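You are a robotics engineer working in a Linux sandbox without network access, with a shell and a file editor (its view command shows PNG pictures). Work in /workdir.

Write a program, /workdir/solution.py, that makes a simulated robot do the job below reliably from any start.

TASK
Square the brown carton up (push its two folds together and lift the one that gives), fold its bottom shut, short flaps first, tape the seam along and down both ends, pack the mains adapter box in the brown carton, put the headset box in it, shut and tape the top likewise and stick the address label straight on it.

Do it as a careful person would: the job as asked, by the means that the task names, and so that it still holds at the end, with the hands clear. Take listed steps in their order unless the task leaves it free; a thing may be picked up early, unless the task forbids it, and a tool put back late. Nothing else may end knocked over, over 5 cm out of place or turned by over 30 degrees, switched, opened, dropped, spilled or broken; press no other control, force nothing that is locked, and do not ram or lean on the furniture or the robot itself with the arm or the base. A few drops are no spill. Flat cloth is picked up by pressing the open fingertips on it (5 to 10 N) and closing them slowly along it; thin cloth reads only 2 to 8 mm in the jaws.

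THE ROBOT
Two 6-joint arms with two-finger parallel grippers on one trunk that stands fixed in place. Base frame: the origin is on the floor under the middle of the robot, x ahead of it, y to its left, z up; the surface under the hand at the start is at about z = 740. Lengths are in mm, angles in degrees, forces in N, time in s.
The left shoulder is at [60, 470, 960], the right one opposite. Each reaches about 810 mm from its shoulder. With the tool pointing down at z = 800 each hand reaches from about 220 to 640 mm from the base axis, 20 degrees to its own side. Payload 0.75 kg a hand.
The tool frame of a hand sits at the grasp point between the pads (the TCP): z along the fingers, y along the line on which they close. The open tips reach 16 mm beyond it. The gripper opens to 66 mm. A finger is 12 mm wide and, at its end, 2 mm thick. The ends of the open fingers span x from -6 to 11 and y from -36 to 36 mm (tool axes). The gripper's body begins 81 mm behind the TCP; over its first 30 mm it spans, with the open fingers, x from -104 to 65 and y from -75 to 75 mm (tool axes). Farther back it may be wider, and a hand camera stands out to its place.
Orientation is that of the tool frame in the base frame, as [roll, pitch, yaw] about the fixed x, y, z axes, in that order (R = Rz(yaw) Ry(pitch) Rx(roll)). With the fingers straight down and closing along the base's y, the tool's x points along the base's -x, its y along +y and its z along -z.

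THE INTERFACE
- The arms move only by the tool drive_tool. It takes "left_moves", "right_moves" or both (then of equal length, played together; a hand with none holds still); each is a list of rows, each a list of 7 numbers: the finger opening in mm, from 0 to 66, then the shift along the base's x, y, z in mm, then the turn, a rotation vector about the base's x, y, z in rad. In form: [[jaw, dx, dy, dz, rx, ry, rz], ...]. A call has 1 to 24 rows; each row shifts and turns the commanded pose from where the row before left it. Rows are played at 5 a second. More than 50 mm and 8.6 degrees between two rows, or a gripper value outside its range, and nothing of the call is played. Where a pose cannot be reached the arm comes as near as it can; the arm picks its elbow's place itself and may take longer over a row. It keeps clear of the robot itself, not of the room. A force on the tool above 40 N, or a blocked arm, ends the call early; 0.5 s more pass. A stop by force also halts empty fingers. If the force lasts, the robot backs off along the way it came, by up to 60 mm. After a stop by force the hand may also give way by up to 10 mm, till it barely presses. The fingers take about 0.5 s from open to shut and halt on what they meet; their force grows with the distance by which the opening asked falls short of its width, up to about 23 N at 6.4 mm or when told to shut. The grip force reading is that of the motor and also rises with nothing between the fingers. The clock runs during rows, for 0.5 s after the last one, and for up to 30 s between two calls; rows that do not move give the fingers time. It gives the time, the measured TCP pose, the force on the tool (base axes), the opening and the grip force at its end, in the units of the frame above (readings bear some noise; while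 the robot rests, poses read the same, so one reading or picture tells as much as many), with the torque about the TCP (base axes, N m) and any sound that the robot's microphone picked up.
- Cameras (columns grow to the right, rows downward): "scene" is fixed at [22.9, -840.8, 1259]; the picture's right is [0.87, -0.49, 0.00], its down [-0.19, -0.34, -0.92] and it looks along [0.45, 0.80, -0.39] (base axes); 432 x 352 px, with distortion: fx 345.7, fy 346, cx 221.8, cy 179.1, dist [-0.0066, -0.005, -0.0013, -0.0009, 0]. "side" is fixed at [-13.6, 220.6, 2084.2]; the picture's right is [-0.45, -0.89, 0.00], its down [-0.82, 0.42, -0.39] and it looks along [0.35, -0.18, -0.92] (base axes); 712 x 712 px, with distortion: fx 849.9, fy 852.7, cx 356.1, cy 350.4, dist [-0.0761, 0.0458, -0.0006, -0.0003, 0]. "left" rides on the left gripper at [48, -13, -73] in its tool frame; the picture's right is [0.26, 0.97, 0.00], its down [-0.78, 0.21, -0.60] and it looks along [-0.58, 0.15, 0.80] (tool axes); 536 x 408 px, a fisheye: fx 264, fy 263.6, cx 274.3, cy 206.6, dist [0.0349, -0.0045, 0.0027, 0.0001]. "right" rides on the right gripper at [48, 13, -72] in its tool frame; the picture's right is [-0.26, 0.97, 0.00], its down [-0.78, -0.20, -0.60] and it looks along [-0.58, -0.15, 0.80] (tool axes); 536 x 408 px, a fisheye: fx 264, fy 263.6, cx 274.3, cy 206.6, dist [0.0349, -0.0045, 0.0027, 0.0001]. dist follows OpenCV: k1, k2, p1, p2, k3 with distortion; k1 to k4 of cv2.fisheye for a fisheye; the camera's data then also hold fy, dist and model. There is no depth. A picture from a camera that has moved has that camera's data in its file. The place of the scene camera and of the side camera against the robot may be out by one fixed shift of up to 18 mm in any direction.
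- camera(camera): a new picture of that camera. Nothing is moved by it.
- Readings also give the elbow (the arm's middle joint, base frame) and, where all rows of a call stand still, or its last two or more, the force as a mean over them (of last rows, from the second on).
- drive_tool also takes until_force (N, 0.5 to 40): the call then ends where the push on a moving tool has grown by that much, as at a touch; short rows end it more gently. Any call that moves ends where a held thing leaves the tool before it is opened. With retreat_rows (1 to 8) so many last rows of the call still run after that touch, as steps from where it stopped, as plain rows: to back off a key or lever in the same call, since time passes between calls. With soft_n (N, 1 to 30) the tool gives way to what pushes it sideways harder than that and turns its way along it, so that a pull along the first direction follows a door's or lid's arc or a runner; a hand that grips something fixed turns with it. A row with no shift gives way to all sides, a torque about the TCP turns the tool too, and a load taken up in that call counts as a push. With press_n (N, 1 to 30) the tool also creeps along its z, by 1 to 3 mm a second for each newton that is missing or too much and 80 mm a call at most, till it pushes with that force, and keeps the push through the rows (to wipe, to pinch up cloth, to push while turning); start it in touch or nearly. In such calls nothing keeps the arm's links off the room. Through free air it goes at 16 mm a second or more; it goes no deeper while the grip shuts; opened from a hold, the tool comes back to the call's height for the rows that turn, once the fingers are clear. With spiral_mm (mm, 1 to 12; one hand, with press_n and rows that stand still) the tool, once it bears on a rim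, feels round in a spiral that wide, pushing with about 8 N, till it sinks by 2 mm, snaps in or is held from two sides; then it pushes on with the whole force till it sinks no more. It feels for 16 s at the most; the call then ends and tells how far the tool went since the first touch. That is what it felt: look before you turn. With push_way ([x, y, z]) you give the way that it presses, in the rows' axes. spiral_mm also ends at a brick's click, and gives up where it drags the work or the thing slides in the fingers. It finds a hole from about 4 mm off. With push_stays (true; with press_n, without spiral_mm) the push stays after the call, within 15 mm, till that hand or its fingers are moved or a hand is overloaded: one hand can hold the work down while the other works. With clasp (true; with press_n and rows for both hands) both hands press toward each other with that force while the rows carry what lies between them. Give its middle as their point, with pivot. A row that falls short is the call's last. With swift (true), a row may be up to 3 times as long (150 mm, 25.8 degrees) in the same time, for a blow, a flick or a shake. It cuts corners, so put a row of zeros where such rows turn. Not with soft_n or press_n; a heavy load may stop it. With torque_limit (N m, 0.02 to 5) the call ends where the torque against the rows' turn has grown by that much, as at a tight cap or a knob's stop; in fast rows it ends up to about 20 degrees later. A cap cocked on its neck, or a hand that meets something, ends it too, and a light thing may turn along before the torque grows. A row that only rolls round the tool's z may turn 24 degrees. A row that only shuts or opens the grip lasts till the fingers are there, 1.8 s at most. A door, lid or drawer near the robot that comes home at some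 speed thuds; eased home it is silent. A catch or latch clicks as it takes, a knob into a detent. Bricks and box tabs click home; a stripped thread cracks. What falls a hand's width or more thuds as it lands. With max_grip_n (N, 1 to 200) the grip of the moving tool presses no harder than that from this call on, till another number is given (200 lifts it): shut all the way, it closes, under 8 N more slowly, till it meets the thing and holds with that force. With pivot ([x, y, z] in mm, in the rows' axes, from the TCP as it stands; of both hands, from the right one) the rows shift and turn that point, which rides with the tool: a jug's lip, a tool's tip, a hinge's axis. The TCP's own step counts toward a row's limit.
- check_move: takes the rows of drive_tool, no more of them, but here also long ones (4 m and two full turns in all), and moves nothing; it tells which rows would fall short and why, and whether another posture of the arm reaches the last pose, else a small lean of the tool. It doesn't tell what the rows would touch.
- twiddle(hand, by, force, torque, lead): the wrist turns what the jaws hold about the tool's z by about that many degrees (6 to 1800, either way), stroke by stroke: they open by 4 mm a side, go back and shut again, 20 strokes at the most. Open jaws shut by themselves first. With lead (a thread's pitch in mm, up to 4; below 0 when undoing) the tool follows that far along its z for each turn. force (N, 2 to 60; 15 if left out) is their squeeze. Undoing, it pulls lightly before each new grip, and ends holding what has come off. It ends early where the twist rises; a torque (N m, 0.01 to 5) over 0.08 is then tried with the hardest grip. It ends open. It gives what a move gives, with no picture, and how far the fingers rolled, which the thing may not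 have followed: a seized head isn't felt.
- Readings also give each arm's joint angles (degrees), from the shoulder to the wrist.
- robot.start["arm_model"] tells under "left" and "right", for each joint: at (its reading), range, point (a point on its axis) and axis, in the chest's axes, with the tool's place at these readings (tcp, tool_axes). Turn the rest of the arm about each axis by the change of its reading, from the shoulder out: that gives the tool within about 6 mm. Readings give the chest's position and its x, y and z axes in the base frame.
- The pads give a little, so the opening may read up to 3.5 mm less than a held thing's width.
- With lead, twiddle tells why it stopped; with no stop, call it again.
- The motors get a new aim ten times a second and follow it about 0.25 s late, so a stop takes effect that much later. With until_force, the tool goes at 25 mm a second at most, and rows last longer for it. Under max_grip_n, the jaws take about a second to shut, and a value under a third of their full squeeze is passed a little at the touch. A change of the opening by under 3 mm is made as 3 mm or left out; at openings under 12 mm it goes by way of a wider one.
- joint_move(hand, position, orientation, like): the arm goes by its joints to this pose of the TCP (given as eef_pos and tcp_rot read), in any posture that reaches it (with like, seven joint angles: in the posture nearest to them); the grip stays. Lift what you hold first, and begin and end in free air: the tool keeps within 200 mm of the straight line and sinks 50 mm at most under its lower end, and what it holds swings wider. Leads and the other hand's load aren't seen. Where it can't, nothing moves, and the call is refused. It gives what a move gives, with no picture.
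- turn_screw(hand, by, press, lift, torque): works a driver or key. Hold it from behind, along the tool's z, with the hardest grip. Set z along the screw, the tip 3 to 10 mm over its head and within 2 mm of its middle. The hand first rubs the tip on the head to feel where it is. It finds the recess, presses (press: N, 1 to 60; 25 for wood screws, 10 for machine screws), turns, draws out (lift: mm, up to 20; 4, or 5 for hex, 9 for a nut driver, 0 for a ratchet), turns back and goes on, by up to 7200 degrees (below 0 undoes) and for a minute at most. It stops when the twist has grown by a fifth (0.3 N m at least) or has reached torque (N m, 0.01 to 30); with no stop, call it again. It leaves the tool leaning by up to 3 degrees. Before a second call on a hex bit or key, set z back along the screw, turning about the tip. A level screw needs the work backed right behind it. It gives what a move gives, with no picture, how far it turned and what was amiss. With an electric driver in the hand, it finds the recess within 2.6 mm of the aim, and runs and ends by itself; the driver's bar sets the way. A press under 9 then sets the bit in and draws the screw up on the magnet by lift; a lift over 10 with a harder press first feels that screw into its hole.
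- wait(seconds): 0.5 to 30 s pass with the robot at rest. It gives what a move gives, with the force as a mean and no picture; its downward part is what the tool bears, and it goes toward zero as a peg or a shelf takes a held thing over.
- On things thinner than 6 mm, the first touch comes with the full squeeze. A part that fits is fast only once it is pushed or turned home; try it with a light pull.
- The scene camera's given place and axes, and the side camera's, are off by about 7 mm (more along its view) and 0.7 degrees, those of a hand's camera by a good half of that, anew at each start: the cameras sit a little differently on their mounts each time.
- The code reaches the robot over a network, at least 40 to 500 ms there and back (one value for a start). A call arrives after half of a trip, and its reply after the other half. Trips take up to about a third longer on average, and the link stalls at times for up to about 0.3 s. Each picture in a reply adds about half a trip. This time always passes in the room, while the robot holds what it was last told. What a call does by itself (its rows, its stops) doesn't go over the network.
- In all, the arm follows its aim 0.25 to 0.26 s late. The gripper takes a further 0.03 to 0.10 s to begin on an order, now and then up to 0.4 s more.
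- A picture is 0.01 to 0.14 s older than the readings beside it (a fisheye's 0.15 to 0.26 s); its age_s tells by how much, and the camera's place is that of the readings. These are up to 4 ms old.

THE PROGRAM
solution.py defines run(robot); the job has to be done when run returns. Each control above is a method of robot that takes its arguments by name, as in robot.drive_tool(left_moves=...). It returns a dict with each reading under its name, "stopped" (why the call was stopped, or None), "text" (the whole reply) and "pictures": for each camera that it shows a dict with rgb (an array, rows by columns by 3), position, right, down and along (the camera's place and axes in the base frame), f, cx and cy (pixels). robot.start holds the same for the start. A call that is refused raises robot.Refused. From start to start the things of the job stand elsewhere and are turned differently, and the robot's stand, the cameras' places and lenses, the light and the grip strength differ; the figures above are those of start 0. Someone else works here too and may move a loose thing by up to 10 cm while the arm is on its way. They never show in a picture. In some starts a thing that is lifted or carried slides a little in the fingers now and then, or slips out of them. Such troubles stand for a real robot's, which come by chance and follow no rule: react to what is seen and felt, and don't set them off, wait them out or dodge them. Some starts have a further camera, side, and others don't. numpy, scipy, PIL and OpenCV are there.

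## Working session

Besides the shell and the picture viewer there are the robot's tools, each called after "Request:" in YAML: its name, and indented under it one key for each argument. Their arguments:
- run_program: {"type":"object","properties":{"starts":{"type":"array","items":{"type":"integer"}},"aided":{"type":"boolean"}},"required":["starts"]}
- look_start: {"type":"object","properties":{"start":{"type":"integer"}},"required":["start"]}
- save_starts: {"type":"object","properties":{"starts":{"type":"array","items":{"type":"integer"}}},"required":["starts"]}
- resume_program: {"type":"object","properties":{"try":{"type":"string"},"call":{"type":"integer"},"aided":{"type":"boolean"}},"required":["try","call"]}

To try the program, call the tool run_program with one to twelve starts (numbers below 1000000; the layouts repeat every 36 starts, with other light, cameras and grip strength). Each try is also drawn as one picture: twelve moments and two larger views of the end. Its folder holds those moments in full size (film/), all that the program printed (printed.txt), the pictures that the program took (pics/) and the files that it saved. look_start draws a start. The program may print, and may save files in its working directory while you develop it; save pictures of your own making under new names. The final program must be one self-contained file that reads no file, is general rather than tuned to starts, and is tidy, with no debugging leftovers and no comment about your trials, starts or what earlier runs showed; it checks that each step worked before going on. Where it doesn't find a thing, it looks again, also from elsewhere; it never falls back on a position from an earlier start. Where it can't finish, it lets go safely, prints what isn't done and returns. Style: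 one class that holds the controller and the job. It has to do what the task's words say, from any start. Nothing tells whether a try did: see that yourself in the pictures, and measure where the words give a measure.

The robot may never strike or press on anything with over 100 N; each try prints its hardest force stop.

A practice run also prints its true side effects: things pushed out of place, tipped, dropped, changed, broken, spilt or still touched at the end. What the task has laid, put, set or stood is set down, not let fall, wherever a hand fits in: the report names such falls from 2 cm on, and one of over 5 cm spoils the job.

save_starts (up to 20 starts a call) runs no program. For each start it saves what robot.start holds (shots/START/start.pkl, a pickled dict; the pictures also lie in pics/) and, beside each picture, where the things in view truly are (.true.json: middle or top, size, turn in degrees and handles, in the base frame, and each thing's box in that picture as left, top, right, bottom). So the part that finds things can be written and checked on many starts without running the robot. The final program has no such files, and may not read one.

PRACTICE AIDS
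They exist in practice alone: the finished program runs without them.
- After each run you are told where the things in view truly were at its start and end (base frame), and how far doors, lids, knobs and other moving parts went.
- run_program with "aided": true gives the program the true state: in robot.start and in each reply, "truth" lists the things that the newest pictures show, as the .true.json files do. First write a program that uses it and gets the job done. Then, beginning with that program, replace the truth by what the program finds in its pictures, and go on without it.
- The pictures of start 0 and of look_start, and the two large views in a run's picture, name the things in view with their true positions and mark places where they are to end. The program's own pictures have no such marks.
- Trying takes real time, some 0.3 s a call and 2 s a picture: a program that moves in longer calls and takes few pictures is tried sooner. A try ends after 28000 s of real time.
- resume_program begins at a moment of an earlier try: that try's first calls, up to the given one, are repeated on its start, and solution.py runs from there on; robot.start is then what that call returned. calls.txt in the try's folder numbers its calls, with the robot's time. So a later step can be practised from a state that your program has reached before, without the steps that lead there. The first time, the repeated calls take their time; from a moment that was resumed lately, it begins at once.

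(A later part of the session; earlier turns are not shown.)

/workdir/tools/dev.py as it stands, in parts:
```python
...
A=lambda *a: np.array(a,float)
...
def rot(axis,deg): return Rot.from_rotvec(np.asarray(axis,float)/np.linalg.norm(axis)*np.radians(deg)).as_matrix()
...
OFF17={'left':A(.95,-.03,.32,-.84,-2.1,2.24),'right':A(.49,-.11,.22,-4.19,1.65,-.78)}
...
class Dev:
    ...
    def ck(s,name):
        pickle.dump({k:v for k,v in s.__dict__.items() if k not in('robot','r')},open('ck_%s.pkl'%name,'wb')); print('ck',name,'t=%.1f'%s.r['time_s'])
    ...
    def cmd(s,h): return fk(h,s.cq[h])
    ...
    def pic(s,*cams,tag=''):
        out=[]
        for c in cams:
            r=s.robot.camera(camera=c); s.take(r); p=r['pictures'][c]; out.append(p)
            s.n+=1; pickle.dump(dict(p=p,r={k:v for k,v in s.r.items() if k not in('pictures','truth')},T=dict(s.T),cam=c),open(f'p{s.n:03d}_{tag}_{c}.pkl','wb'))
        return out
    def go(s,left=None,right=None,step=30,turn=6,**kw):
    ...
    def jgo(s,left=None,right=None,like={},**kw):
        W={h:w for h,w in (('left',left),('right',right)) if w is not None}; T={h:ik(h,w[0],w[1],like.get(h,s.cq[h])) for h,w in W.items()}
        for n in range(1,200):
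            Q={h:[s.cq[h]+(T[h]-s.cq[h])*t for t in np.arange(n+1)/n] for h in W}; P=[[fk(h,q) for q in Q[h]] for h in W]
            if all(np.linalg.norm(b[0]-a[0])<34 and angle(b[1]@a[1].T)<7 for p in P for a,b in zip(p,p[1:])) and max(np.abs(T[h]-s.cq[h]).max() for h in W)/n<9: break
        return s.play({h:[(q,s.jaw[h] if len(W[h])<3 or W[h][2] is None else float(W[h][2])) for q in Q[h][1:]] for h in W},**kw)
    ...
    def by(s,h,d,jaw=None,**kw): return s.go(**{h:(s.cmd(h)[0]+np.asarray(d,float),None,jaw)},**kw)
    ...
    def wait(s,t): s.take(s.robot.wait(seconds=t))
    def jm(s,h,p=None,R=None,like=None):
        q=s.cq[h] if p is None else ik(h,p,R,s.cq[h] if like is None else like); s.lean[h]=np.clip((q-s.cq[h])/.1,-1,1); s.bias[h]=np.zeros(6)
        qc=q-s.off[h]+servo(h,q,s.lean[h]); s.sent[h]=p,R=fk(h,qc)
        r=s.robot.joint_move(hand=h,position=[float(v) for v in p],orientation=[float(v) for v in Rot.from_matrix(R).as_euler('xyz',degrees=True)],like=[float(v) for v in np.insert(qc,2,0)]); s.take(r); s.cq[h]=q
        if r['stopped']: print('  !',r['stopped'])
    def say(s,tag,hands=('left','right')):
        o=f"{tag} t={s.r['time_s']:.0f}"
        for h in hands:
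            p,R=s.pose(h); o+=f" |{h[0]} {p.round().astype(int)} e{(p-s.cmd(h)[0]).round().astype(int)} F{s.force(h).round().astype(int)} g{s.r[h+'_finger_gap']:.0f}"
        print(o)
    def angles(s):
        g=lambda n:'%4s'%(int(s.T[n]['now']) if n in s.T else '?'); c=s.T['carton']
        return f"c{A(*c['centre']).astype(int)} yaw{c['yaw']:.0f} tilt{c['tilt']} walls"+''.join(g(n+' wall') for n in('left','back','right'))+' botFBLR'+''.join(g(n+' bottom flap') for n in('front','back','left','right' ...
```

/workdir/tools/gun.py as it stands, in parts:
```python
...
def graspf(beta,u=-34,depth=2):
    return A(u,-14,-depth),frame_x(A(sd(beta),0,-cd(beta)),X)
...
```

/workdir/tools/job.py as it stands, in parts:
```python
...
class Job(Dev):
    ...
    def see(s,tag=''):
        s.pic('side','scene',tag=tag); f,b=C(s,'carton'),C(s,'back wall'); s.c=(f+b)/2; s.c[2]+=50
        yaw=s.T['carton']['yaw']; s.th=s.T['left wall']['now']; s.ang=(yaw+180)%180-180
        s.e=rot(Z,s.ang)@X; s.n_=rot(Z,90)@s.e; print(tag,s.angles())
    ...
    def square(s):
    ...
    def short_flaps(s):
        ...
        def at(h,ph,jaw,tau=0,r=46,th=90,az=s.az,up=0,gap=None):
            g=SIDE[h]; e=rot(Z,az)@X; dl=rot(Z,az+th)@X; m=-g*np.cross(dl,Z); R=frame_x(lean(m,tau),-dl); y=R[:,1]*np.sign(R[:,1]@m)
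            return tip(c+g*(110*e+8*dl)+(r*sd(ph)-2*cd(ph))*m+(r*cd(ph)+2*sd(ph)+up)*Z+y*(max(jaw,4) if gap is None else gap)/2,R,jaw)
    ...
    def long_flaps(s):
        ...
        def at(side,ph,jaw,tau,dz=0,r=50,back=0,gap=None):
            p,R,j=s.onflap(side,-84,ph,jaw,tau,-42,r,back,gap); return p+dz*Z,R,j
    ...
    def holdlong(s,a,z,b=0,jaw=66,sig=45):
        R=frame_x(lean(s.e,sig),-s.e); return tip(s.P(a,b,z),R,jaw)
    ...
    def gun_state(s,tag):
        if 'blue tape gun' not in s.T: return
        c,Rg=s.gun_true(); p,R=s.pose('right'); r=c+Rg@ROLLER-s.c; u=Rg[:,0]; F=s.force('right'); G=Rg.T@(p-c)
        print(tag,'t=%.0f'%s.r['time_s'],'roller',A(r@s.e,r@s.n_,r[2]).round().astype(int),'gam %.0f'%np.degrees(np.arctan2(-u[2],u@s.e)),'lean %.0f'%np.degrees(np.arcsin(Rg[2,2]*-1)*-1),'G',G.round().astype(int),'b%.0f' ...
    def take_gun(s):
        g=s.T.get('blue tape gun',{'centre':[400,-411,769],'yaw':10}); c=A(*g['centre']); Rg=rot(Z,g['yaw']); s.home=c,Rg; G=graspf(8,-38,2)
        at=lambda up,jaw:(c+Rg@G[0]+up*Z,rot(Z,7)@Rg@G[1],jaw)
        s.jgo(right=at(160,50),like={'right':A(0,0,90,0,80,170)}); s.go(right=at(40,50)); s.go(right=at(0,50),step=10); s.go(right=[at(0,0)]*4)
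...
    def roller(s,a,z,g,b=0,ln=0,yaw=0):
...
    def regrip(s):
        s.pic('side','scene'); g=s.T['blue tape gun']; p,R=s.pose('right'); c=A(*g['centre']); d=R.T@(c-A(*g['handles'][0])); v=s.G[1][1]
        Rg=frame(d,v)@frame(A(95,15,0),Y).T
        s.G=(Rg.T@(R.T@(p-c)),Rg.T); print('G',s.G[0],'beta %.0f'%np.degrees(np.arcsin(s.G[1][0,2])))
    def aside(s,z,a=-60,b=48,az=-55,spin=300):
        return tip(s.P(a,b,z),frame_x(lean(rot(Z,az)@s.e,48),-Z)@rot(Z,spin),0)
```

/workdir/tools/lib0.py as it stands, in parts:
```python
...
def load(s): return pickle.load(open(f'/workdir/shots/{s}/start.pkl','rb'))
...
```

```bash
cd /workdir; cat tools/sq.py tools/gun.py tools/job.py tools/dry.py; cat solution.py
```

```text
from dev import *
def runno(): return int(os.path.basename(os.getcwd()).split('_')[0])
def hand(e,tilt,mode='o'):
    z=np.sin(np.radians(tilt))*e-np.cos(np.radians(tilt))*Z
    R=frame_x(z,-e); P=np.array([(11,0,16),(-1,0,16),(-6,0,3)])@R.T
    return R,(66 if mode=='o' else 0),e*(P@e).max()+Z*P[:,2].min()
class Sq:
    def __init__(s,d,lt=15,rt=25):
        s.d=d; c=d.T['carton']; s.e=e=rot(Z,c['yaw'])@X; s.n=rot(Z,90)@e; s.c=A(*c['centre'][:2],740); s.L=s.c-112*e; s.F=s.c+262*e
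        s.RL,_,s.ol=hand(e,lt); s.RR,_,s.orr=hand(-e,rt)
    def pl(s,a,z): return (s.L+s.e*a+Z*z-s.ol,s.RL,66)
    def pr(s,a,z): return (s.F-s.e*a+Z*z-s.orr,s.RR,66)
    def arc(s,th,inn=0,dn=0):
        t=np.radians(th); return s.pr(152-152*np.cos(t)+inn,152*np.sin(t)-dn)
    def pop(s):
        d=s.d; pl,pr=s.pl,s.pr
        d.go(left=pl(-12,60),right=pr(-12,60),step=40,turn=8); d.go(left=pl(-12,8),right=pr(-12,8),step=15)
        s.zl=zl=pl(0,8)[0][2]-d.pose('left')[0][2]+1; zr=pr(0,8)[0][2]-d.pose('right')[0][2]+1
        d.go(left=pl(-12,zl),right=pr(-12,zr)); d.go(left=pl(14,zl),right=pr(14,zr),step=5)
        d.go(right=pr(20,45),step=8)
        for a in range(26,62,6):
            if d.T['left wall']['now']>8: break
            if d.go(left=pl(8+a/2,zl),right=pr(a,45),step=6): break
        d.go(left=[pl(12,zl)]*4,right=[s.arc(t,14) for t in(30,40,50,60)],step=12)
    def setl(q,t):
        q.RL=frame_x(np.sin(np.radians(t))*q.e-np.cos(np.radians(t))*Z,-q.n); P=np.array([(5,2,16),(5,-2,16)])@q.RL.T; q.ol=q.e*(P@q.e).max()+Z*P[:,2].min()
        q.pl=lambda a,z:(q.L+q.e*a+Z*z-q.ol,q.RL,0)
    def edge(q,th,tilt,inn=0,dn=0):
        t=np.radians(th); R=hand(-q.e,tilt)[0]; F=q.c+q.e*(107+146*np.cos(t)+3)+Z*(3.5+146*np.sin(t)+3)
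        return (F-q.e*inn-Z*dn-R@A(-12,0,-12),R,66)
def pointing(az,down,up='h'):
    z=rot(Z,az)@rot(Y,down)@X
    return frame_x(z,-Z if up=='h' else Z)
def C(d,n): return A(*d.T[n]['centre'])
def stage1(d):
    q=Sq(d,25,20); q.setl(25); q.pop()
    q.setl(34); d.go(left=q.pl(11,q.zl+1),right=q.arc(76,10,4),step=8); print(d.angles())
    d.go(left=[q.pl(8,q.zl+1),q.pl(3,q.zl+1),q.pl(0,q.zl+1),q.pl(-8,10)],right=[q.arc(65,4),q.arc(50,0),q.arc(40,-4),q.arc(28,-30,-20)],step=8)
    d.go(left=q.pl(-60,200),right=q.arc(40,-40,-110),step=40); return q
def standup(d,q,to=A(400,-110,0)):
    d.pic('side'); print(d.angles())
    e,n=q.e,q.n; hinge=C(d,'back bottom flap')+37*n-45*e
    Rp=lambda a:frame_x(np.sin(np.radians(a))*n-np.cos(np.radians(a))*Z,e)
    z=Rp(45)[:,2]; p=hinge-75*n
    d.go(right=[(p-70*z+40*Z,Rp(45),66),(p-30*z,Rp(45),66),(p+8*z,Rp(45),66)],step=25,turn=8); d.say('in',['right'])
    arc=lambda a:hinge+64*(-np.cos(np.radians(a))*n+np.sin(np.radians(a))*Z)
    d.go(right=[(arc(5),None,40),(arc(15),None,25),(arc(30),None,12),(arc(45),None,0),(arc(45),None,0)],step=8); d.say('pinch',['right']); print(d.angles())
    d.go(right=[(hinge-50*n+140*Z,Rp(35)),(A(to[0]-30,to[1],995),Rp(0)),(A(to[0],to[1],1000),Rp(-15))],step=20,turn=5); d.pic('side','scene'); print(d.angles())
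    d.go(right=(A(to[0],to[1],975),Rp(-15)),step=8); d.say('down',['right']); print(d.angles())
    d.go(right=[(None,None,20),(None,None,40),(None,None,66)]); d.by('right',A(10,0,60)); d.by('right',A(-40,-120,30)); d.pic('side','scene'); print(d.angles())
def standup(d,q,to=A(400,-60,0),yawin=20,side=1):
    d.pic('side'); print(d.angles())
    e,n=q.e,q.n; th=np.radians(d.T['left wall']['now']); c=C(d,'carton'); L=c-110*e
    F=c+e*(107+146*np.cos(th)+3)+Z*(146*np.sin(th)+3)
    # carton frame K: columns (toward L, toward bottom, normal)
    def K(g): a=-np.cos(np.radians(g))*e-np.sin(np.radians(g))*Z; return np.column_stack([a,-n,np.cross(a,-n)])
    G=frame_x(A(np.cos(np.radians(yawin)),-np.sin(np.radians(yawin)),0),side*Y); g0=A(14,15,0)
    P=lambda F,K_,back=0:(F+K_@(g0-back*G[:,2]),K_@G)
    d.go(right=[(P(F,K(30),70)[0]+60*Z,K(30)@G,66),P(F,K(30),50),P(F,K(30))],step=25,turn=8); d.say('in',['right']); print(d.q('right'))
    Fl=lambda g:L+370*(np.cos(np.radians(g))*e+np.sin(np.radians(g))*Z)
    d.go(right=[P(F+10*Z,K(28))+(30,),P(Fl(17)-8*e,K(24))+(0,),P(Fl(20),K(20)),P(Fl(20),K(20))],step=10); d.say('pinch',['right']); print(d.angles())
    a=Y; K1=np.column_stack([a,Z,np.cross(a,Z)]); F1=to-185*a+865*Z
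    d.go(right=[P(Fl(20)+80*Z,K(5)),P(F1+110*Z,slerp(K(5),K1,.5)),P(F1+60*Z,K1)],step=20,turn=6); d.pic('side','scene'); print(d.angles(),d.q('right'))
    d.go(right=P(F1-3*Z,K1),step=8); d.say('down',['right']); print(d.angles())
    d.go(right=[(None,None,15),(None,None,25),(None,None,40),(None,None,66)]); d.go(right=[P(F1,K1,60),P(F1+100*Z,K1,80)]); d.pic('side','scene'); print(d.angles())
class Sleeve:
    def __init__(s,d):
        s.d=d; f,b=C(d,'carton'),C(d,'back wall'); s.c=(f+b)/2; s.c[2]=0; s.th=d.T['left wall']['now']
        s.az=np.degrees(np.arctan2(*(b-f)[1::-1]))-s.th
    def pinch(s,h,th,az,c=None,up=0,jaw=None,tilt=30,off=35):
        c=s.c if c is None else c; sg=1 if h=='left' else -1; e=rot(Z,az)@X; dl=rot(Z,az+th)@X
        z=sg*dl*np.sin(np.radians(tilt))-Z*np.cos(np.radians(tilt))
        return (c-sg*108*e+sg*off*dl+Z*975-z*up,frame_x(z,-sg*dl*s.fs[h]),jaw)
    fs={'left':1,'right':1}
    def both(s,W,**kw): return s.d.go(**{h:[s.pinch(h,*w[:2],**w[2]) for w in W] for h in SH},**kw)
TIP=A(5,0,16)
def tip(p,R,jaw=None,pt=TIP): return (p-R@pt,R,jaw)
def lean(v,deg): return unit(v)*np.sin(np.radians(deg))-Z*np.cos(np.radians(deg))
def sd(a): return np.sin(np.radians(a))
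def cd(a): return np.cos(np.radians(a))
class Box:
    def __init__(s,d,z=916):
        s.d=d; f,b=C(d,'carton'),C(d,'back wall'); s.c=(f+b)/2; s.c[2]=z; s.th=d.T['left wall']['now']
        s.az=d.T['carton']['yaw']; s.e=rot(Z,s.az)@X; s.n=rot(Z,90)@s.e; s.dl=rot(Z,s.th)@s.e
    def P(s,a,b,z): return s.c+a*s.e+b*s.n+z*Z
def straddle(b,h,a,z,jaw,side=1,roll=35,tau=35,inn=48,W=73):
    sg=1 if h=='left' else -1
    R=rot(b.e,side*roll)@frame_x(lean(sg*b.e,tau),-sg*b.e); y=R[:,1]*np.sign(R[:,1]@b.n)*side
    return tip(b.P(-sg*(108-a),side*(W-inn),z)+y*(jaw/2+1),R,jaw)
def hold2(b,z,jaw=66,a=55,n=15,tau=35,roll=20):
    R=rot(b.e,roll)@frame_x(lean(b.e,tau),-b.n); y=R[:,1]*np.sign(R[:,1]@b.e)
    return tip(b.P(a,n,z)-y*(jaw/2+1),R,jaw)
from sq import *
ROLLER=A(141,-51,0)
def gunR(t,g):
    u=-(t*cd(g)+Z*sd(g)); w=np.cross(Z,t); return np.column_stack([u,np.cross(w,u),w])
def grasp(beta,u=-45,depth=2):
    return A(u,-14,-depth),frame_x(A(sd(beta),0,-cd(beta)),-X)
def graspf(beta,u=-34,depth=2):
    return A(u,-14,-depth),frame_x(A(sd(beta),0,-cd(beta)),X)
def gunpose(p,t,g,G,jaw=0):
    R=gunR(t,g); return (p+R@(G[0]-ROLLER),R@G[1],jaw)
BODY=np.array([(x,y,z) for x,y in((-110,0),(65,0),(0,75),(0,-75)) for z in(-75,-120)]+[(0,0,16),(0,0,-200)],float)
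from gun import *
SIDE={'left':-1,'right':1}
class Job(Dev):
    work=A(390,-70,0); az=-60
    def see(s,tag=''):
        s.pic('side','scene',tag=tag); f,b=C(s,'carton'),C(s,'back wall'); s.c=(f+b)/2; s.c[2]+=50
        yaw=s.T['carton']['yaw']; s.th=s.T['left wall']['now']; s.ang=(yaw+180)%180-180
        s.e=rot(Z,s.ang)@X; s.n_=rot(Z,90)@s.e; print(tag,s.angles())
    def P(s,a,b,z): return s.c+a*s.e+b*s.n_+z*Z
    def both(s,f,W,**kw): return s.go(**{h:[f(h,*w) for w in W] for h in SH},**kw)
    def rest(s,*hs):
        s.jgo(**{h:(A(300,-SIDE[h]*(260 if h=='left' else 340),1040),rot(Z,SIDE[h]*45)@DOWN,66) for h in hs},like={h:A(0,0,90,0,80,0) for h in hs})
    def square(s):
        s.see('lozenge')
        def pinch(h,c,az,th,up=0,jaw=None,out=0):
            g=SIDE[h]; e=rot(Z,az)@X; dl=rot(Z,az+th)@X; R=frame_x(lean(dl,30 if h=='left' else 0),-dl)
            return tip(A(c[0],c[1],959)+g*(110*e-(55 if g<0 else 42)*dl+out*np.cross(dl,Z))-R[:,2]*up,R,jaw)
        p=(s.c,s.ang,s.th); w=s.work
        s.jgo(**{h:pinch(h,*p,90,44,8) for h in SH}); s.both(pinch,[p+(45,44,8)]); s.both(pinch,[p+(0,44,8)],step=10); s.say('in'); s.both(pinch,[p+(0,20,2)]+[p+(0,0)]*3)
        s.both(pinch,[((s.c+w)/2,-90,50),(w,-90,90),(w+15*Y,-95,140)],turn=5); s.say('over'); print(s.angles())
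        s.both(pinch,[(w,-80,100),(w,s.az-4,72)],turn=5); print(s.angles())
        s.both(pinch,[(w,s.az-4,72,0,40)]*2+[(w,s.az-4,72,70)]); s.see('open'); s.ck('open')
    def short_flaps(s):
        c,th0,az0=s.c,s.th,s.ang
        def at(h,ph,jaw,tau=0,r=46,th=90,az=s.az,up=0,gap=None):
            g=SIDE[h]; e=rot(Z,az)@X; dl=rot(Z,az+th)@X; m=-g*np.cross(dl,Z); R=frame_x(lean(m,tau),-dl); y=R[:,1]*np.sign(R[:,1]@m)
            return tip(c+g*(110*e+8*dl)+(r*sd(ph)-2*cd(ph))*m+(r*cd(ph)+2*sd(ph)+up)*Z+y*(max(jaw,4) if gap is None else gap)/2,R,jaw)
        s.jgo(**{h:at(h,0,56,0,46,th0,az0,60,4) for h in SH}); s.both(at,[(0,56,0,46,th0,az0,0,4)],step=15)
        s.both(at,[(0,20,0,46,th0,az0,0,4)]+[(0,0,0,46,th0,az0)]*3); s.say('pinch')
        s.both(at,[(0,0,0,46,94)],turn=4); print(s.angles())
        s.both(at,[(6,0,-3),(14,0,-3),(22,8,0),(30,16,4),(38,24,10)],step=8); s.say('38'); print(s.angles())
        s.both(at,[(46,34,16,48),(55,44,22,50),(65,50,28,52)],step=8); s.say('65'); print(s.angles())
        s.both(at,[(p,50,34,54) for p in (80,95,110)],step=8); s.say('110'); print(s.angles())
        s.both(at,[(80,50,34,54),(55,50,30,56),(25,50,20,100)],step=15); s.see('short'); s.ck('short')
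    def onflap(s,side,a,ph,jaw,tau,sig,r=50,back=0,gap=None):
        m=-side*s.n_; k=-np.sign(sig)*s.e; R=rot(np.cross(Z,m),tau)@frame_x(lean(k,abs(sig)),-k); y=R[:,1]*np.sign(R[:,1]@m)
        return tip(s.P(a,side*75,3)+(r*sd(ph)-2*cd(ph))*m+(r*cd(ph)+2*sd(ph))*Z+y*(max(jaw,4) if gap is None else gap)/2-back*R[:,2],R,jaw)
    def long_flaps(s):
        e,n=s.e,s.n_
        def hold(z,jaw=64,a=50,back=0):
            R=rot(Z,-4)@rot(e,16)@frame_x(lean(-e,28),-n); y=R[:,1]*np.sign(R[:,1]@-e)
            return tip(s.P(-a,4,z)-y*(jaw/2+1)-back*R[:,2],R,jaw)
        def at(side,ph,jaw,tau,dz=0,r=50,back=0,gap=None):
            p,R,j=s.onflap(side,-84,ph,jaw,tau,-42,r,back,gap); return p+dz*Z,R,j
        def take(side):
            s.jgo(left=at(side,0,36,0,0,50,70,4)); s.go(left=at(side,0,36,0,0,50,0,4),step=15); s.go(left=[at(side,0,0,0)]*3)
        def finish(side):
            s.go(left=[at(side,52,0,50,-8),at(side,62,0,56,-13)],step=8); s.say('62'); print(s.angles())
            s.go(left=[at(side,70,10,50,-14),at(side,78,22,40,-15),at(side,86,32,28,-20),at(side,96,36,16,-24),at(side,98,36,12,-30)],step=8); s.say('96'); print(s.angles())
        press=lambda z:tip(s.P(25,42,z),frame_x(lean(-e,35),e),0)
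        take(1)
        s.jgo(right=hold(110,64,52)); s.go(right=hold(45,64,60)); s.go(right=[hold(25,64,56),hold(8),hold(-8,64,44),hold(-20,64,32)],step=8); s.say('hold'); print(s.angles())
        s.go(left=[at(1,p,0,p,-p/10) for p in (14,28,42)],step=8); s.say('far42'); print(s.angles())
        s.go(right=[hold(0,50,42,10),hold(5,50,42,90)],step=15); print(s.angles())
        s.go(right=hold(30,50,-60,120)); finish(1)
        s.jgo(right=press(110)); s.go(right=press(20)); s.go(right=press(-22),step=8)
        s.go(left=[at(1,80,36,12),at(1,70,36,0,40,50,70)]); s.see('far'); s.ck('far')
        take(-1); s.go(left=[at(-1,p,0,p,-p/10) for p in (14,28,42)],step=8); s.say('near42'); print(s.angles()); finish(-1)
        s.go(left=[at(-1,85,36,12),at(-1,60,36,12),at(-1,40,36,5,0,60),at(-1,30,50,0,0,85,30)],step=12); s.see('long'); s.ck('long')
        s.shut()
    def holdlong(s,a,z,b=0,jaw=66,sig=45):
        R=frame_x(lean(s.e,sig),-s.e); return tip(s.P(a,b,z),R,jaw)
    def shut(s,a=-45):
        s.go(left=[s.holdlong(a-30,110),s.holdlong(a,60)]); s.go(left=[s.holdlong(a,30),s.holdlong(a,0),s.holdlong(a,-25)],step=8); s.say('shut')
        s.by('right',A(0,0,45)); s.by('right',60*s.e-60*s.n_+20*Z); s.see('shut'); s.ck('shut')
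    def gun_true(s):
        g=s.T['blue tape gun']; p,R=s.pose('right'); c=A(*g['centre']); d=c-A(*g['handles'][0])
        return c,frame(d,R@s.G[1][1])@frame(A(95,15,0),Y).T
    def gun_state(s,tag):
        if 'blue tape gun' not in s.T: return
        c,Rg=s.gun_true(); p,R=s.pose('right'); r=c+Rg@ROLLER-s.c; u=Rg[:,0]; F=s.force('right'); G=Rg.T@(p-c)
        print(tag,'t=%.0f'%s.r['time_s'],'roller',A(r@s.e,r@s.n_,r[2]).round().astype(int),'gam %.0f'%np.degrees(np.arctan2(-u[2],u@s.e)),'lean %.0f'%np.degrees(np.arcsin(Rg[2,2]*-1)*-1),'G',G.round().astype(int),'b%.0f'%np.degrees(np.arcsin(u@R[:,2])),'F',A(F@s.e,F@s.n_,F[2]).round().astype(int),'M%.2f'%(A(*s.r['right_torque'])@s.n_),'g%.1f'%s.r['right_finger_gap'])
    def take_gun(s):
        g=s.T.get('blue tape gun',{'centre':[400,-411,769],'yaw':10}); c=A(*g['centre']); Rg=rot(Z,g['yaw']); s.home=c,Rg; G=graspf(8,-38,2)
        at=lambda up,jaw:(c+Rg@G[0]+up*Z,rot(Z,7)@Rg@G[1],jaw)
        s.jgo(right=at(160,50),like={'right':A(0,0,90,0,80,170)}); s.go(right=at(40,50)); s.go(right=at(0,50),step=10); s.go(right=[at(0,0)]*4)
        s.go(right=at(30,0),step=10); s.go(right=at(220,0),step=25); s.go(right=[at(220,0)]*8,max_grip_n=14); s.go(right=[at(220,0)]*4,max_grip_n=200); s.G=graspf(51,-40,0); s.load['right']=(4.3,A(52,0,45))
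    def roller(s,a,z,g,b=0,ln=0,yaw=0):
        c=s.P(a,b,z); p,R,j=gunpose(c,-s.e,g,s.G); L=rot(Z,yaw)@rot(s.e,ln); return c+L@(p-c),L@R,j
    def regrip(s):
        s.pic('side','scene'); g=s.T['blue tape gun']; p,R=s.pose('right'); c=A(*g['centre']); d=R.T@(c-A(*g['handles'][0])); v=s.G[1][1]
        Rg=frame(d,v)@frame(A(95,15,0),Y).T
        s.G=(Rg.T@(R.T@(p-c)),Rg.T); print('G',s.G[0],'beta %.0f'%np.degrees(np.arcsin(s.G[1][0,2])))
    def aside(s,z,a=-60,b=48,az=-55,spin=300):
        return tip(s.P(a,b,z),frame_x(lean(rot(Z,az)@s.e,48),-Z)@rot(Z,spin),0)
"""dry run of solution.py: ideal robot; the carton is assumed to be where the job means it to be."""
import sys,runpy,os,pickle,tempfile; sys.path.insert(0,'/workdir/tools')
import dev, job, geo, numpy as np
from dev import *
os.chdir(tempfile.mkdtemp())
st=pickle.load(open('/workdir/shots/17/start.pkl','rb')); st['truth']=[]
class R:
    start=st; Refused=RuntimeError
    def __getattr__(s,n): return lambda **k:{**st,'stopped':None}
Dev.q=lambda s,h: s.cq[h] if h in s.cq else np.delete(A(*s.r[h+'_joint angles']),2)+s.off[h]
Dev.pic=lambda s,*a,**k:None
Dev.angles=lambda s:''
def see(s,tag=''):
    if tag=='lozenge': s.c=s.work+A(-20,-20,916); s.ang=-90; s.th=17
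    else: s.c=s.work+A(0,0,getattr(s,'top',916)); s.ang=s.az; s.th=65 if tag=='open' else 88
    s.e=rot(Z,s.ang)@X; s.n_=rot(Z,90)@s.e
job.Job.see=see
def regrip(s): pass
job.Job.regrip=regrip
if os.environ.get('AZ'): job.Job.az=float(os.environ['AZ'])
YW=float(os.environ.get('YW',-70))
out=sys.stdout; sys.stdout=open(os.devnull,'w')
old=Dev.play
def play(s,Q,**k):
    for h in Q:
        for q,_ in Q[h]: lo.setdefault(h,[]).append(q)
    import traceback; tb=[f for f in traceback.extract_stack() if f.filename.endswith(('job.py','solution.py')) and f.name!='both'][-1]; key=(tb.name,tb.lineno)
    for i in range(len(next(iter(Q.values())))):
        P={h:geo.armpts(h,*(Q[h][i] if h in Q else (s.cq[h],s.jaw[h]))) for h in SH}
        if getattr(s,'G',None) is not None: p,R=fk('right',Q['right'][i][0] if 'right' in Q else s.cq['right']); Rg=R@s.G[1].T; P['right'].update(geo.gunpts(p-Rg@s.G[0],Rg))
        g=geo.gap(P['left'],P['right'])
        if g[0]<near.get(key,(25,))[0]: near[key]=g
    return old(s,Q,**k)
Dev.play=play
for x in (sys.argv[1:] or [390]):
    lo={}; near={}; job.Job.work=A(float(x),YW,0)
    try: runpy.run_path('/workdir/solution.py')['run'](R())
    except Exception as e:
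        import traceback; tb=traceback.extract_tb(e.__traceback__); print('FAIL',[(f.name,f.lineno) for f in tb if 'solution' in f.filename or 'job.py' in f.filename],repr(e)[:200],file=out)
    for h in lo: print(x,h,np.min(lo[h],0).round(),np.max(lo[h],0).round(),file=out)
    if near: print('  near',near,file=out)
import sys; sys.path.insert(0,'/workdir/tools')
from job import *
def run(robot):
    d=Job(robot,load=('047','shut')); r=lambda a,z,g,y=0:d.roller(a,z,g,6,2,y)
    def st(t,*c): d.pic('side',*c,tag=t); d.gun_state(t)
    d.go(left=d.holdlong(-45,-40)); d.by('left',A(-10,-100,0),step=6); d.see('moved'); d.go(left=d.holdlong(-50,-46)); d.take_gun(); d.see('moved')
    d.jgo(right=r(200,20,85),like={'right':A(50,0,120,0,40,0)}); d.regrip(); d.go(right=r(150,-50,112)); d.ck('up'); d.go(right=r(88,-50,116),step=6); st('a')
    d.go(right=r(88,20,116),step=5); d.go(right=r(100,22,100),step=6); d.go(right=r(100,0,95),step=6)
    d.go(right=r(50,0,85),step=6); st('e'); print(d.angles()); d.ck('top'); s=lambda z:d.aside(z,-50,60,-48,290)
    d.go(left=[d.holdlong(-60,10),d.holdlong(-70,60,30)]); d.jgo(left=s(50)); d.go(left=[s(10),s(-44)],step=10); d.say('aside')
    d.go(right=r(-100,0,50),step=6); st('f'); d.ck('end'); d.go(right=r(-105,0,34),step=6); d.go(right=[r(-132,0,34),r(-132,-12,34)],step=5); st('h'); d.ck('over')
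    d.go(right=r(-90,-10,28),step=6); st('i'); d.go(right=r(-90,-58,28),step=5); st('j','scene'); print(d.angles()); d.ck('down')
    for g in(40,50,60): d.go(right=r(-92,-56,g),turn=3); st('k%d'%g)
    d.go(right=r(-155,-56,58),step=8); st('l'); d.go(right=r(-160,40,78)); st('m','scene'); print(d.angles())
```

```bash
cd /workdir
python3 - <<'E'
import re
s=open('/workdir/tools/job.py').read()
s=s.replace("s.go(right=[at(220,0)]*8,max_grip_n=14); s.go(right=[at(220,0)]*4,max_grip_n=200);","s.wait(2);")
s=s.replace("work=A(390,-70,0); az=-60","work=A(370,-95,0); az=-48")
open('/workdir/tools/job.py','w').write(s)
E
cat runs/059_start17/solution.py; cat runs/060_start17/solution.py; cat > solution.py <<'E'
import sys; sys.path.insert(0,'/workdir/tools')
from job import *
def run(robot):
    d=Job(robot,OFF17)
    d.square(); d.short_flaps(); d.long_flaps()
    r=lambda a,z,g,y=0:d.roller(a,z,g,6,2,y)
    def st(t,*c): d.pic('side',*c,tag=t); d.gun_state(t)
    d.go(left=d.holdlong(-50,-46)); d.take_gun(); d.see('moved')
    d.jgo(right=r(200,20,85),like={'right':A(50,0,120,0,40,0)}); d.regrip(); d.go(right=r(150,-50,112)); d.ck('up'); d.go(right=r(88,-50,116),step=6); st('a')
    d.go(right=r(88,20,116),step=5); d.go(right=r(100,22,100),step=6); d.go(right=r(100,0,95),step=6)
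    d.go(right=r(50,0,85),step=6); st('e'); print(d.angles()); d.ck('top'); s=lambda z:d.aside(z,-50,60,-48,290)
    d.go(left=[d.holdlong(-60,10),d.holdlong(-70,60,30)]); d.jgo(left=s(50)); d.go(left=[s(10),s(-44)],step=10); d.say('aside')
    d.go(right=r(-100,0,50),step=6); st('f'); d.ck('end'); d.go(right=r(-105,0,34),step=6); d.go(right=[r(-132,0,34),r(-132,-12,34)],step=5); st('h'); d.ck('over')
    d.go(right=r(-90,-10,28),step=6); st('i'); d.go(right=r(-90,-58,28),step=5); st('j','scene'); print(d.angles()); d.ck('down')
    for g in(40,50,60): d.go(right=r(-92,-56,g),turn=3); st('k%d'%g)
    d.go(right=r(-155,-56,58),step=8); st('l'); d.go(right=r(-160,40,78)); st('m','scene'); print(d.angles())
E
for az in -48 -44; do for yw in -95 -120; do echo AZ $az YW $yw; AZ=$az YW=$yw python3 tools/dry.py 330 370 420; done; done
```

```text
import sys; sys.path.insert(0,'/workdir/tools')
from job import *
def run(robot):
    d=Job(robot,load=('057','up')); r=lambda a,z,g,y=0:d.roller(a,z,g,6,2,y); d.load['right']=(4.3,A(52,0,45)); d.bias['right']*=0
    def st(t,*c): d.pic('side',*c,tag=t); d.gun_state(t)
    d.go(left=d.holdlong(-56,-46)); d.go(right=r(150,-55,112)); st('0'); d.go(right=r(88,-55,116),step=6); st('a')
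    d.go(right=r(88,20,116),step=5); st('b'); d.go(right=r(100,22,100),step=6); st('c'); d.go(right=r(100,0,95),step=6); st('d')
    d.go(right=r(50,0,85),step=6); st('e'); print(d.angles()); d.ck('top')
    d.go(left=[d.holdlong(-60,10),d.holdlong(-70,60,30)]); d.jgo(left=d.aside(50,-10,58)); d.go(left=[d.aside(10,-10,58),d.aside(-44,-10,58)],step=10); d.say('aside'); d.ck('aside')
    d.go(right=r(-100,0,70),step=6); st('f'); d.ck('end')
    d.go(right=r(-130,12,75),step=6); st('g'); d.go(right=r(-160,15,80),step=6); st('h'); d.go(right=r(-165,-15,85),step=6); st('i','scene')
    d.go(right=r(-165,-15,120),turn=4); st('j'); d.go(right=r(-175,60,90)); st('k','scene'); print(d.angles())
import sys; sys.path.insert(0,'/workdir/tools')
from job import *
def run(robot):
    d=Job(robot,load=('059','end')); r=lambda a,z,g,y=0:d.roller(a,z,g,8,2,y)
    def st(t,*c): d.pic('side',*c,tag=t); d.gun_state(t)
    d.go(right=r(-125,2,73),step=6); st('a'); d.go(right=[r(-138,0,73),r(-138,-50,73)],step=6); st('b','scene'); d.ck('low')
    d.go(right=r(-115,-50,73),step=6); st('c'); d.go(right=r(-92,-50,73),step=6); st('d'); d.go(right=r(-92,-45,85),turn=3); st('e')
    d.go(right=r(-160,-45,80),step=8); st('f'); d.go(right=r(-165,40,88)); d.go(right=r(-60,80,95,0)); st('g','scene'); print(d.angles())
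AZ -48 YW -95
FAIL [('run', 13)] RuntimeError('right unreachable wp0 t0.83 [ 156.2  100.2 1047.8] q=None from [ 97.9  56.7  22.6 -67.4 104.2  19.1]')
330 left [ 20.  -1.  37. -73.   7. -66.] [ 85.  42. 112. 113. 105. 124.]
330 right [   6.  -13.   39.  -66.   20. -110.] [ 97.  48. 136.  51. 100. 169.]
  near {('short_flaps', 34): (18, 'rail', 'rail'), ('take', 46): (20, 'rail', 'rail'), ('run', 13): (21, 'rail', 'nose')}
370 left [ 20.   2.  18. -75.  11. -59.] [ 80.  50. 106. 105. 114. 117.]
370 right [   6.  -13.   13.  -69.   20. -110.] [ 94.  62. 136.  50. 103. 169.]
  near {('short_flaps', 34): (18, 'rail', 'rail'), ('take', 46): (19, 'rail', 'rail'), ('run', 13): (21, 'rail', 'nose'), ('run', 14): (24, 'rail', 'roll'), ('run', 15): (21, 'finger-', 'nose'), ('run', 16): (22, 'finger-', 'nose')}
FAIL [('run', 5), ('square', 20), ('both', 10)] RuntimeError('left unreachable wp2 t0.89 [465.9  65.9 975.4] q=None from [ 55.5  55.9  20.7 -30.7 101.8  83.6]')
420 left [ 19.   6.  49.   0.  61. -24.] [53. 41. 89. 12. 82. 15.]
420 right [40. 13. 65. -4. 78. 66.] [ 62.  31.  88.   0.  95. 114.]
AZ -48 YW -120
FAIL [('run', 5), ('short_flaps', 28)] TypeError("unsupported operand type(s) for -: 'NoneType' and 'float'")
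330 left [ 20.   6.  27. -31.  53. -14.] [ 77.  46.  90.   7. 108. 104.]
330 right [40. -4. 66. -4. 73. -1.] [ 63.  30. 111.   0.  90. 121.]
FAIL [('run', 5), ('square', 22), ('both', 10)] RuntimeError('left unreachable wp2 t1.00 [ 317.6  -27.7 1036. ] q=None from [ 71.7  49.3  25.5 -31.  103.9  83.7]')
370 left [ 20.   6.  16. -31.  57. -18.] [ 69.  58.  89.   9. 111.  95.]
370 right [36.  2. 66. -4. 74. -5.] [ 62.  31. 104.   0.  91. 116.]
FAIL [('run', 5), ('square', 20), ('both', 10)] RuntimeError('left unreachable wp2 t0.22 [465.9  40.9 975.4] q=None from [ 57.2  56.9  18.6 -26.3  89.5  58.9]')
420 left [ 20.   7.  36.   0.  67. -22.] [54. 48. 88. 11. 83. 15.]
420 right [38. 10. 65. -4. 77. 66.] [ 62.  31.  92.   0.  94. 111.]
AZ -44 YW -95
330 left [ 20.  -1.  35. -71.   5. -71.] [ 87.  43. 113. 122. 106. 130.]
330 right [   6.  -13.   39.  -69.   20. -113.] [100.  48. 136.  51.  99. 169.]
  near {('short_flaps', 34): (18, 'rail', 'rail'), ('take', 46): (20, 'rail', 'rail'), ('run', 13): (21, 'rail', 'nose'), ('run', 14): (24, 'rail', 'roll'), ('run', 15): (21, 'finger-', 'nose'), ('run', 16): (22, 'finger-', 'nose')}
FAIL [('run', 5), ('short_flaps', 28)] TypeError("unsupported operand type(s) for -: 'NoneType' and 'float'")
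370 left [ 20.   6.  32. -31.  53. -20.] [ 73.  45.  90.  10. 106. 100.]
370 right [38.  5. 65. -4. 75. -2.] [ 62.  31. 101.   0.  93. 119.]
FAIL [('run', 5), ('square', 20), ('both', 10)] RuntimeError('left unreachable wp2 t0.89 [465.9  65.9 975.4] q=None from [ 55.5  55.9  20.7 -30.7 101.8  83.6]')
420 left [ 19.   6.  49.   0.  61. -24.] [53. 41. 89. 12. 82. 15.]
420 right [40. 13. 65. -4. 78. 66.] [ 62.  31.  88.   0.  95. 114.]
AZ -44 YW -120
FAIL [('run', 5), ('square', 22), ('both', 10)] RuntimeError('left unreachable wp2 t1.00 [ 271.3  -31.6 1036. ] q=None from [ 76.3  47.4  29.2 -30.9 106.8  92.1]')
330 left [ 20.   6.  40. -30.  53. -14.] [ 74.  46.  90.   7. 103. 104.]
330 right [39. -4. 66. -4. 73. -1.] [ 63.  30. 111.   0.  90. 121.]
FAIL [('run', 5), ('square', 22), ('both', 10)] RuntimeError('left unreachable wp2 t0.67 [ 311.3  -31.6 1036. ] q=None from [ 71.2  50.5  27.2 -30.8 103.2  88.2]')
370 left [ 20.   6.  16. -31.  57. -18.] [ 70.  58.  89.   9. 111.  95.]
370 right [36.  2. 66. -4. 74. -5.] [ 62.  31. 104.   0.  91. 116.]
FAIL [('run', 5), ('square', 20), ('both', 10)] RuntimeError('left unreachable wp2 t0.22 [465.9  40.9 975.4] q=None from [ 57.2  56.9  18.6 -26.3  89.5  58.9]')
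420 left [ 20.   7.  36.   0.  67. -22.] [54. 48. 88. 11. 83. 15.]
420 right [38. 10. 65. -4. 77. 66.] [ 62.  31.  92.   0.  94. 111.]
```

View /workdir/start0/pics/000_side.png

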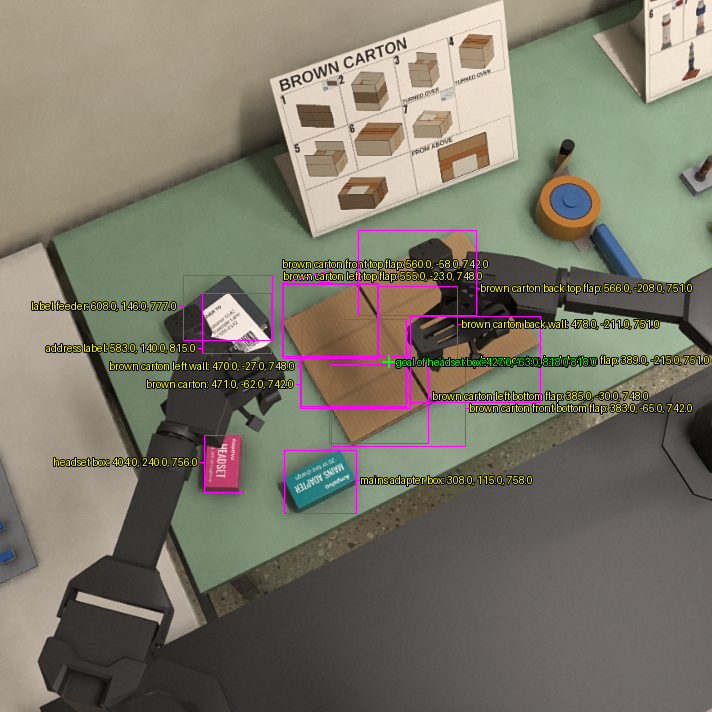

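```bash
cd /workdir; python3 - <<'E'
s=open('solution.py').read()
s=s.replace("d=Job(robot,OFF17)","d=Job(robot,OFF17,limit=560)")
open('solution.py','w').write(s)
E
head -8 runs/038_start17/solution.py; head -6 runs/040_start17/solution.py
```

```text
import sys; sys.path.insert(0,'/workdir/tools')
from job import *
def run(robot):
    d=Job(robot,OFF17)
    for h in SH: d.jm(h,d.cmd(h)[0]+40*Z,d.cmd(h)[1])
    d.square(); d.short_flaps(); d.long_flaps()
import sys; sys.path.insert(0,'/workdir/tools')
from job import *
def run(robot):
    d=Job(robot,load=('038','open')); d.see('open')
    d.short_flaps()
    if d.T.get('right bottom flap',{'now':99})['now']>35: d.long_flaps()
```

Request:
resume_program:
  try: "024_start17"
  call: 22
  aided: true

```text
start 17: the program crashed; ended at 208 s after 80 calls; force stops 0; side effects: mo carton back bottom is still touched; mo gun is still touched; picture: runs/062_start17/film.png
truly, at the start (base frame, mm): brown carton middle [366.0, 0.0, 742.0], turned -90.0 degrees; mains adapter box middle [370.0, 208.0, 758.0], turned -178.0 degrees; brown carton inside top [321.0, 0.0, 818.0], turned -90.0 degrees; headset box middle [370.0, 327.0, 756.0], turned 116.0 degrees; address label middle [481.0, 255.0, 815.0], turned -90.0 degrees; brown carton front bottom flap middle [277.0, 0.0, 742.0], turned to 0.0 degrees (shut 90.0, open 0.0); brown carton left bottom flap middle [281.0, 35.0, 748.0], turned to 0.0 degrees (shut 90.0, open 0.0); brown carton left wall middle [366.0, 35.0, 748.0], turned to 2.0 degrees (shut 90.0, open 0.0); brown carton back bottom flap middle [277.0, -150.0, 751.0], turned to 0.0 degrees (shut 90.0, open 0.0); brown carton back wall middle [366.0, -150.0, 751.0], turned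 to 178.0 degrees (shut 90.0, open 0.0); brown carton left top flap middle [451.0, 35.0, 748.0], turned to 0.0 degrees (shut 90.0, open 0.0); brown carton front top flap middle [455.0, 0.0, 742.0], turned to 0.0 degrees (shut 90.0, open 0.0); brown carton back top flap middle [455.0, -150.0, 751.0], turned to 0.0 degrees (shut 90.0, open 0.0); label feeder middle [507.0, 255.0, 777.0], turned -90.0 degrees; blue tape gun middle [400.0, -411.0, 769.0], turned 10.0 degrees
truly, at the end (base frame, mm): brown carton middle [331.0, -158.0, 866.0], turned -43.0 degrees; mains adapter box middle [367.0, 221.0, 758.0], turned -178.0 degrees; brown carton inside top [384.0, -102.0, 911.0], turned -43.0 degrees; headset box middle [370.0, 327.0, 756.0], turned 116.0 degrees; address label middle [481.0, 255.0, 815.0], turned -90.0 degrees; brown carton back bottom flap middle [408.0, -71.0, 917.0], turned to 90.2 degrees (shut 90.0, open 0.0); blue tape gun middle [450.0, -161.0, 1075.0], turned 6.0 degrees; brown carton left bottom flap middle [329.0, -49.0, 913.0], turned to 89.9 degrees (shut 90.0, open 0.0); brown carton back wall middle [434.0, -43.0, 866.0], turned to 88.7 degrees (shut 90.0, open 0.0); brown carton left wall middle [301.0, -24.0, 866.0], turned to 91.3 degrees (shut 90.0, open 0.0); brown carton front bottom flap middle [357.0, -130.0, 917.0], turned to 90.0 degrees (shut 90.0, open 0.0); brown carton right bottom flap middle [436.0, -152.0, 913.0], turned to 89.9 degrees (shut 90.0, open 0.0); brown carton back top flap middle [433.0, -44.0, 778.0], turned to 0.9 degrees (shut 90.0, open 0.0); brown carton left top flap middle [301.0, -24.0, 781.0], turned to 0.0 degrees (shut 90.0, open 0.0); brown carton right wall middle [464.0, -177.0, 866.0], turned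 to 91.3 degrees (shut 90.0, open 0.0); brown carton front top flap middle [332.0, -157.0, 778.0], turned to 1.7 degrees (shut 90.0, open 0.0)
truly, parts that move: brown carton front bottom flap turns from 90 (shut) to 0 (open) degrees: 0 at the start, -2.1 to 90 on the way, 90 at the end; brown carton left bottom flap turns from 90 (shut) to 0 (open) degrees: 0 at the start, -0.1 to 99.7 on the way, 89.9 at the end; brown carton left wall turns from 90 (shut) to 0 (open) degrees: 2 at the start, 2 to 134.5 on the way, 91.3 at the end; brown carton back bottom flap turns from 90 (shut) to 0 (open) degrees: 0 at the start, 0 to 90.3 on the way, 90.2 at the end; brown carton back wall turns from 90 (shut) to 0 (open) degrees: 178 at the start, 45.6 to 178 on the way, 88.7 at the end; brown carton left top flap turns from 90 (shut) to 0 (open) degrees: 0 at the start, 0 to 0 on the way, 0 at the end; brown carton front top flap turns from 90 (shut) to 0 (open) degrees: 0 at the start, -1.5 to 3.3 on the way, 1.7 at the end; brown carton back top flap turns from 90 (shut) to 0 (open) degrees: 0 at the start, -0.6 to 4.3 on the way, 0.9 at the end
8] F[-1  2  7] g2 |r [428 -84 938] e[ 5  3 28] F[ 4  0 19] g0
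c[ 333 -154  866] yaw-43 tilt90 walls  90  89  90 botFBLR  38  90  90  90 top  -1   4   0   0
62 t=132 |l [310 -50 954] e[ 3  0 16] F[-1  6 11] g2 |r [427 -85 938] e[ 4  2 28] F[ 3 -1 20] g0
c[ 334 -156  866] yaw-43 tilt90 walls  91  88  91 botFBLR  57  90  90  90 top   0   3   0   0
96 t=135 |l [311 -54 935] e[ -4 -15  40] F[-6 11 19] g37 |r [428 -84 939] e[ 5  3 29] F[ 1 -1 19] g0
c[ 334 -155  866] yaw-43 tilt90 walls  91  88  91 botFBLR  79  90  91  90 top  -1   4   0   0
long c[ 334 -155  866] yaw-43 tilt90 walls  91  88  91 botFBLR  40  90  90  90 top  -1   4   0   0
ck long t=138.4
shut t=144 |l [349 -70 935] e[ 2 -9 29] F[ 0 -3 15] g66 |r [428 -84 939] e[ 5  3 29] F[ 2  0 18] g0
shut c[ 332 -157  866] yaw-43 tilt90 walls  91  88  91 botFBLR  89  90  90  90 top   0   2   0   0
ck shut t=147.1
moved c[ 332 -157  866] yaw-43 tilt90 walls  91  88  91 botFBLR  88  90  90  90 top   0   2   0   0
G [-28.1 -11.5  12.2] beta 17
ck up t=185.0
  ! {'heard': 'rip'}
a t=188 roller [128   8 -60] gam 108 lean -3 G [-36 -11  13] b18 F [12  6 -6] M-0.69 g23.0
  ! {'heard': 'rip, rip'}
  ! {'heard': 'rip, rip, rip'}
e t=200 roller [51  7 15] gam 86 lean -3 G [-36 -11  11] b17 F [3 6 2] M0.21 g21.8
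c[ 332 -157  866] yaw-43 tilt90 walls  91  88  91 botFBLR  89  90  90  90 top   0   1   0   0
ck top t=199.6
aside t=208 |l [400 -19 931] e[ 7 -9 47] F[-3  5 25] g0 |r [ 431 -162 1108] e[ 1 -3 21] F[4 1 1] g22
Traceback (most recent call last):
  File "solution.py", line 13, in run
    d.go(right=r(-100,0,50),step=6); st('f'); d.ck('end'); d.go(right=r(-105,0,34),step=6); d.go(right=[r(-132,0,34),r(-132,-12,34)],step=5); st('h'); d.ck('over')
    ~~~~^^^^^^^^^^^^^^^^^^^^^^^^^^^
  File "/workdir/tools/dev.py", line 122, in go
    if q is None or margin(q-s.off[h])<0 or np.abs(q-Q[h][-1][0]).max()>60: raise RuntimeError(f'{h} unreachable wp{i} t{t:.2f} {b[0]} q={q} from {Q[h][-1][0]}')
                                                                            ^^^^^^^^^^^^^^^^^^^^^^^^^^^^^^^^^^^^^^^^^^^^^^^^^^^^^^^^^^^^^^^^^^^^^^^^^^^^^^^^^^^^^
RuntimeError: right unreachable wp0 t0.12 [ 245.1   13.7 1070.4] q=[  42.7   -8.3  123.4  168.9   10.  -177.2] from [  41.4   -8.2  123.2  160.2   10.2 -168.2]
```

```bash
cd /workdir; grep -n "" runs/062_start17/calls.txt | sed -n 52,64p | cut -c1-110; python3 - <<'E'
s=open('/workdir/tools/job.py').read()
i=s.index("        s.jgo(right=at(160,50)"); j=s.index("    def roller")
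s=s[:i]+'''        s.jgo(right=at(160,50),like={'right':A(0,0,90,0,80,170)}); s.go(right=at(40,50)); s.go(right=at(0,50),step=10); s.say('gun',['right']); s.go(right=[at(0,0)]*7,max_grip_n=12)
        def arc(b): p,R,j=at(0,0); nose=c+Rg@A(153,-14,-29); return nose+rot(Rg[:,1],b)@(p-nose),R,j
        s.go(right=[arc(b) for b in range(5,46,5)],step=8); s.go(right=[arc(45)]*4,max_grip_n=200); s.G=graspf(51,-40,0); s.pic('side','scene',tag='seat'); s.load['right']=(4.3,A(52,0,45))
        s.by('right',A(0,0,30),step=8); s.by('right',A(0,0,80))
'''+s[j:]
open('/workdir/tools/job.py','w').write(s)
s=open('solution.py').read()
s=s.replace("d=Job(robot,OFF17,limit=560)\n    d.square(); d.short_flaps(); d.long_flaps()","d=Job(robot,load=('062','shut')); d.jm('right',d.cmd('right')[0]+20*Z,d.cmd('right')[1])").replace("holdlong(-50,-46)","holdlong(-50,-50)")
open('solution.py','w').write(s)
E
AZ=-43 YW=-100 python3 tools/dry.py 383
```

```text
52:52 106.0 s drive_tool
53:53 107.9 s drive_tool
54:54 109.7 s drive_tool
55:55 112.4 s drive_tool
56:56 116.0 s drive_tool
57:57 117.7 s drive_tool
58:58 119.8 s drive_tool
59:59 121.8 s drive_tool
60:60 122.2 s camera
61:61 122.7 s camera
62:62 124.3 s drive_tool
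63:63 126.2 s drive_tool
64:64 127.9 s drive_tool
383 left [ 45.  19.  81. -48.  23. -20.] [68. 34. 89. 61. 46. 64.]
383 right [   6.   -8.   50.  -70.   20. -103.] [ 95.  42. 136.  49.  94. 170.]
  near {('run', 12): (21, 'rail', 'nose'), ('run', 13): (24, 'rail', 'roll'), ('run', 14): (21, 'finger-', 'nose'), ('run', 15): (22, 'finger-', 'nose')}
```

```bash
cd /workdir; grep -E " 14[5-8]\.[0-9] s" runs/062_start17/calls.txt; cat > /workdir/tools/callat.py <<'E'
import sys,glob,re
run,name=sys.argv[1:3]; d=glob.glob('/workdir/runs/%s*'%run)[0]
t=float(re.search(r'ck %s t=([\d.]+)'%name,open(d+'/printed.txt').read())[1])
L=[l.split() for l in open(d+'/calls.txt') if l[0].isdigit()]
print(d.split('/')[-1],[l[0] for l in L if float(l[1])<=t+.05][-1])
E
python3 tools/callat.py 062 shut
```

```text
73 145.6 s drive_tool
74 147.1 s drive_tool
75 147.4 s camera
76 148.0 s camera
062_start17 74
```

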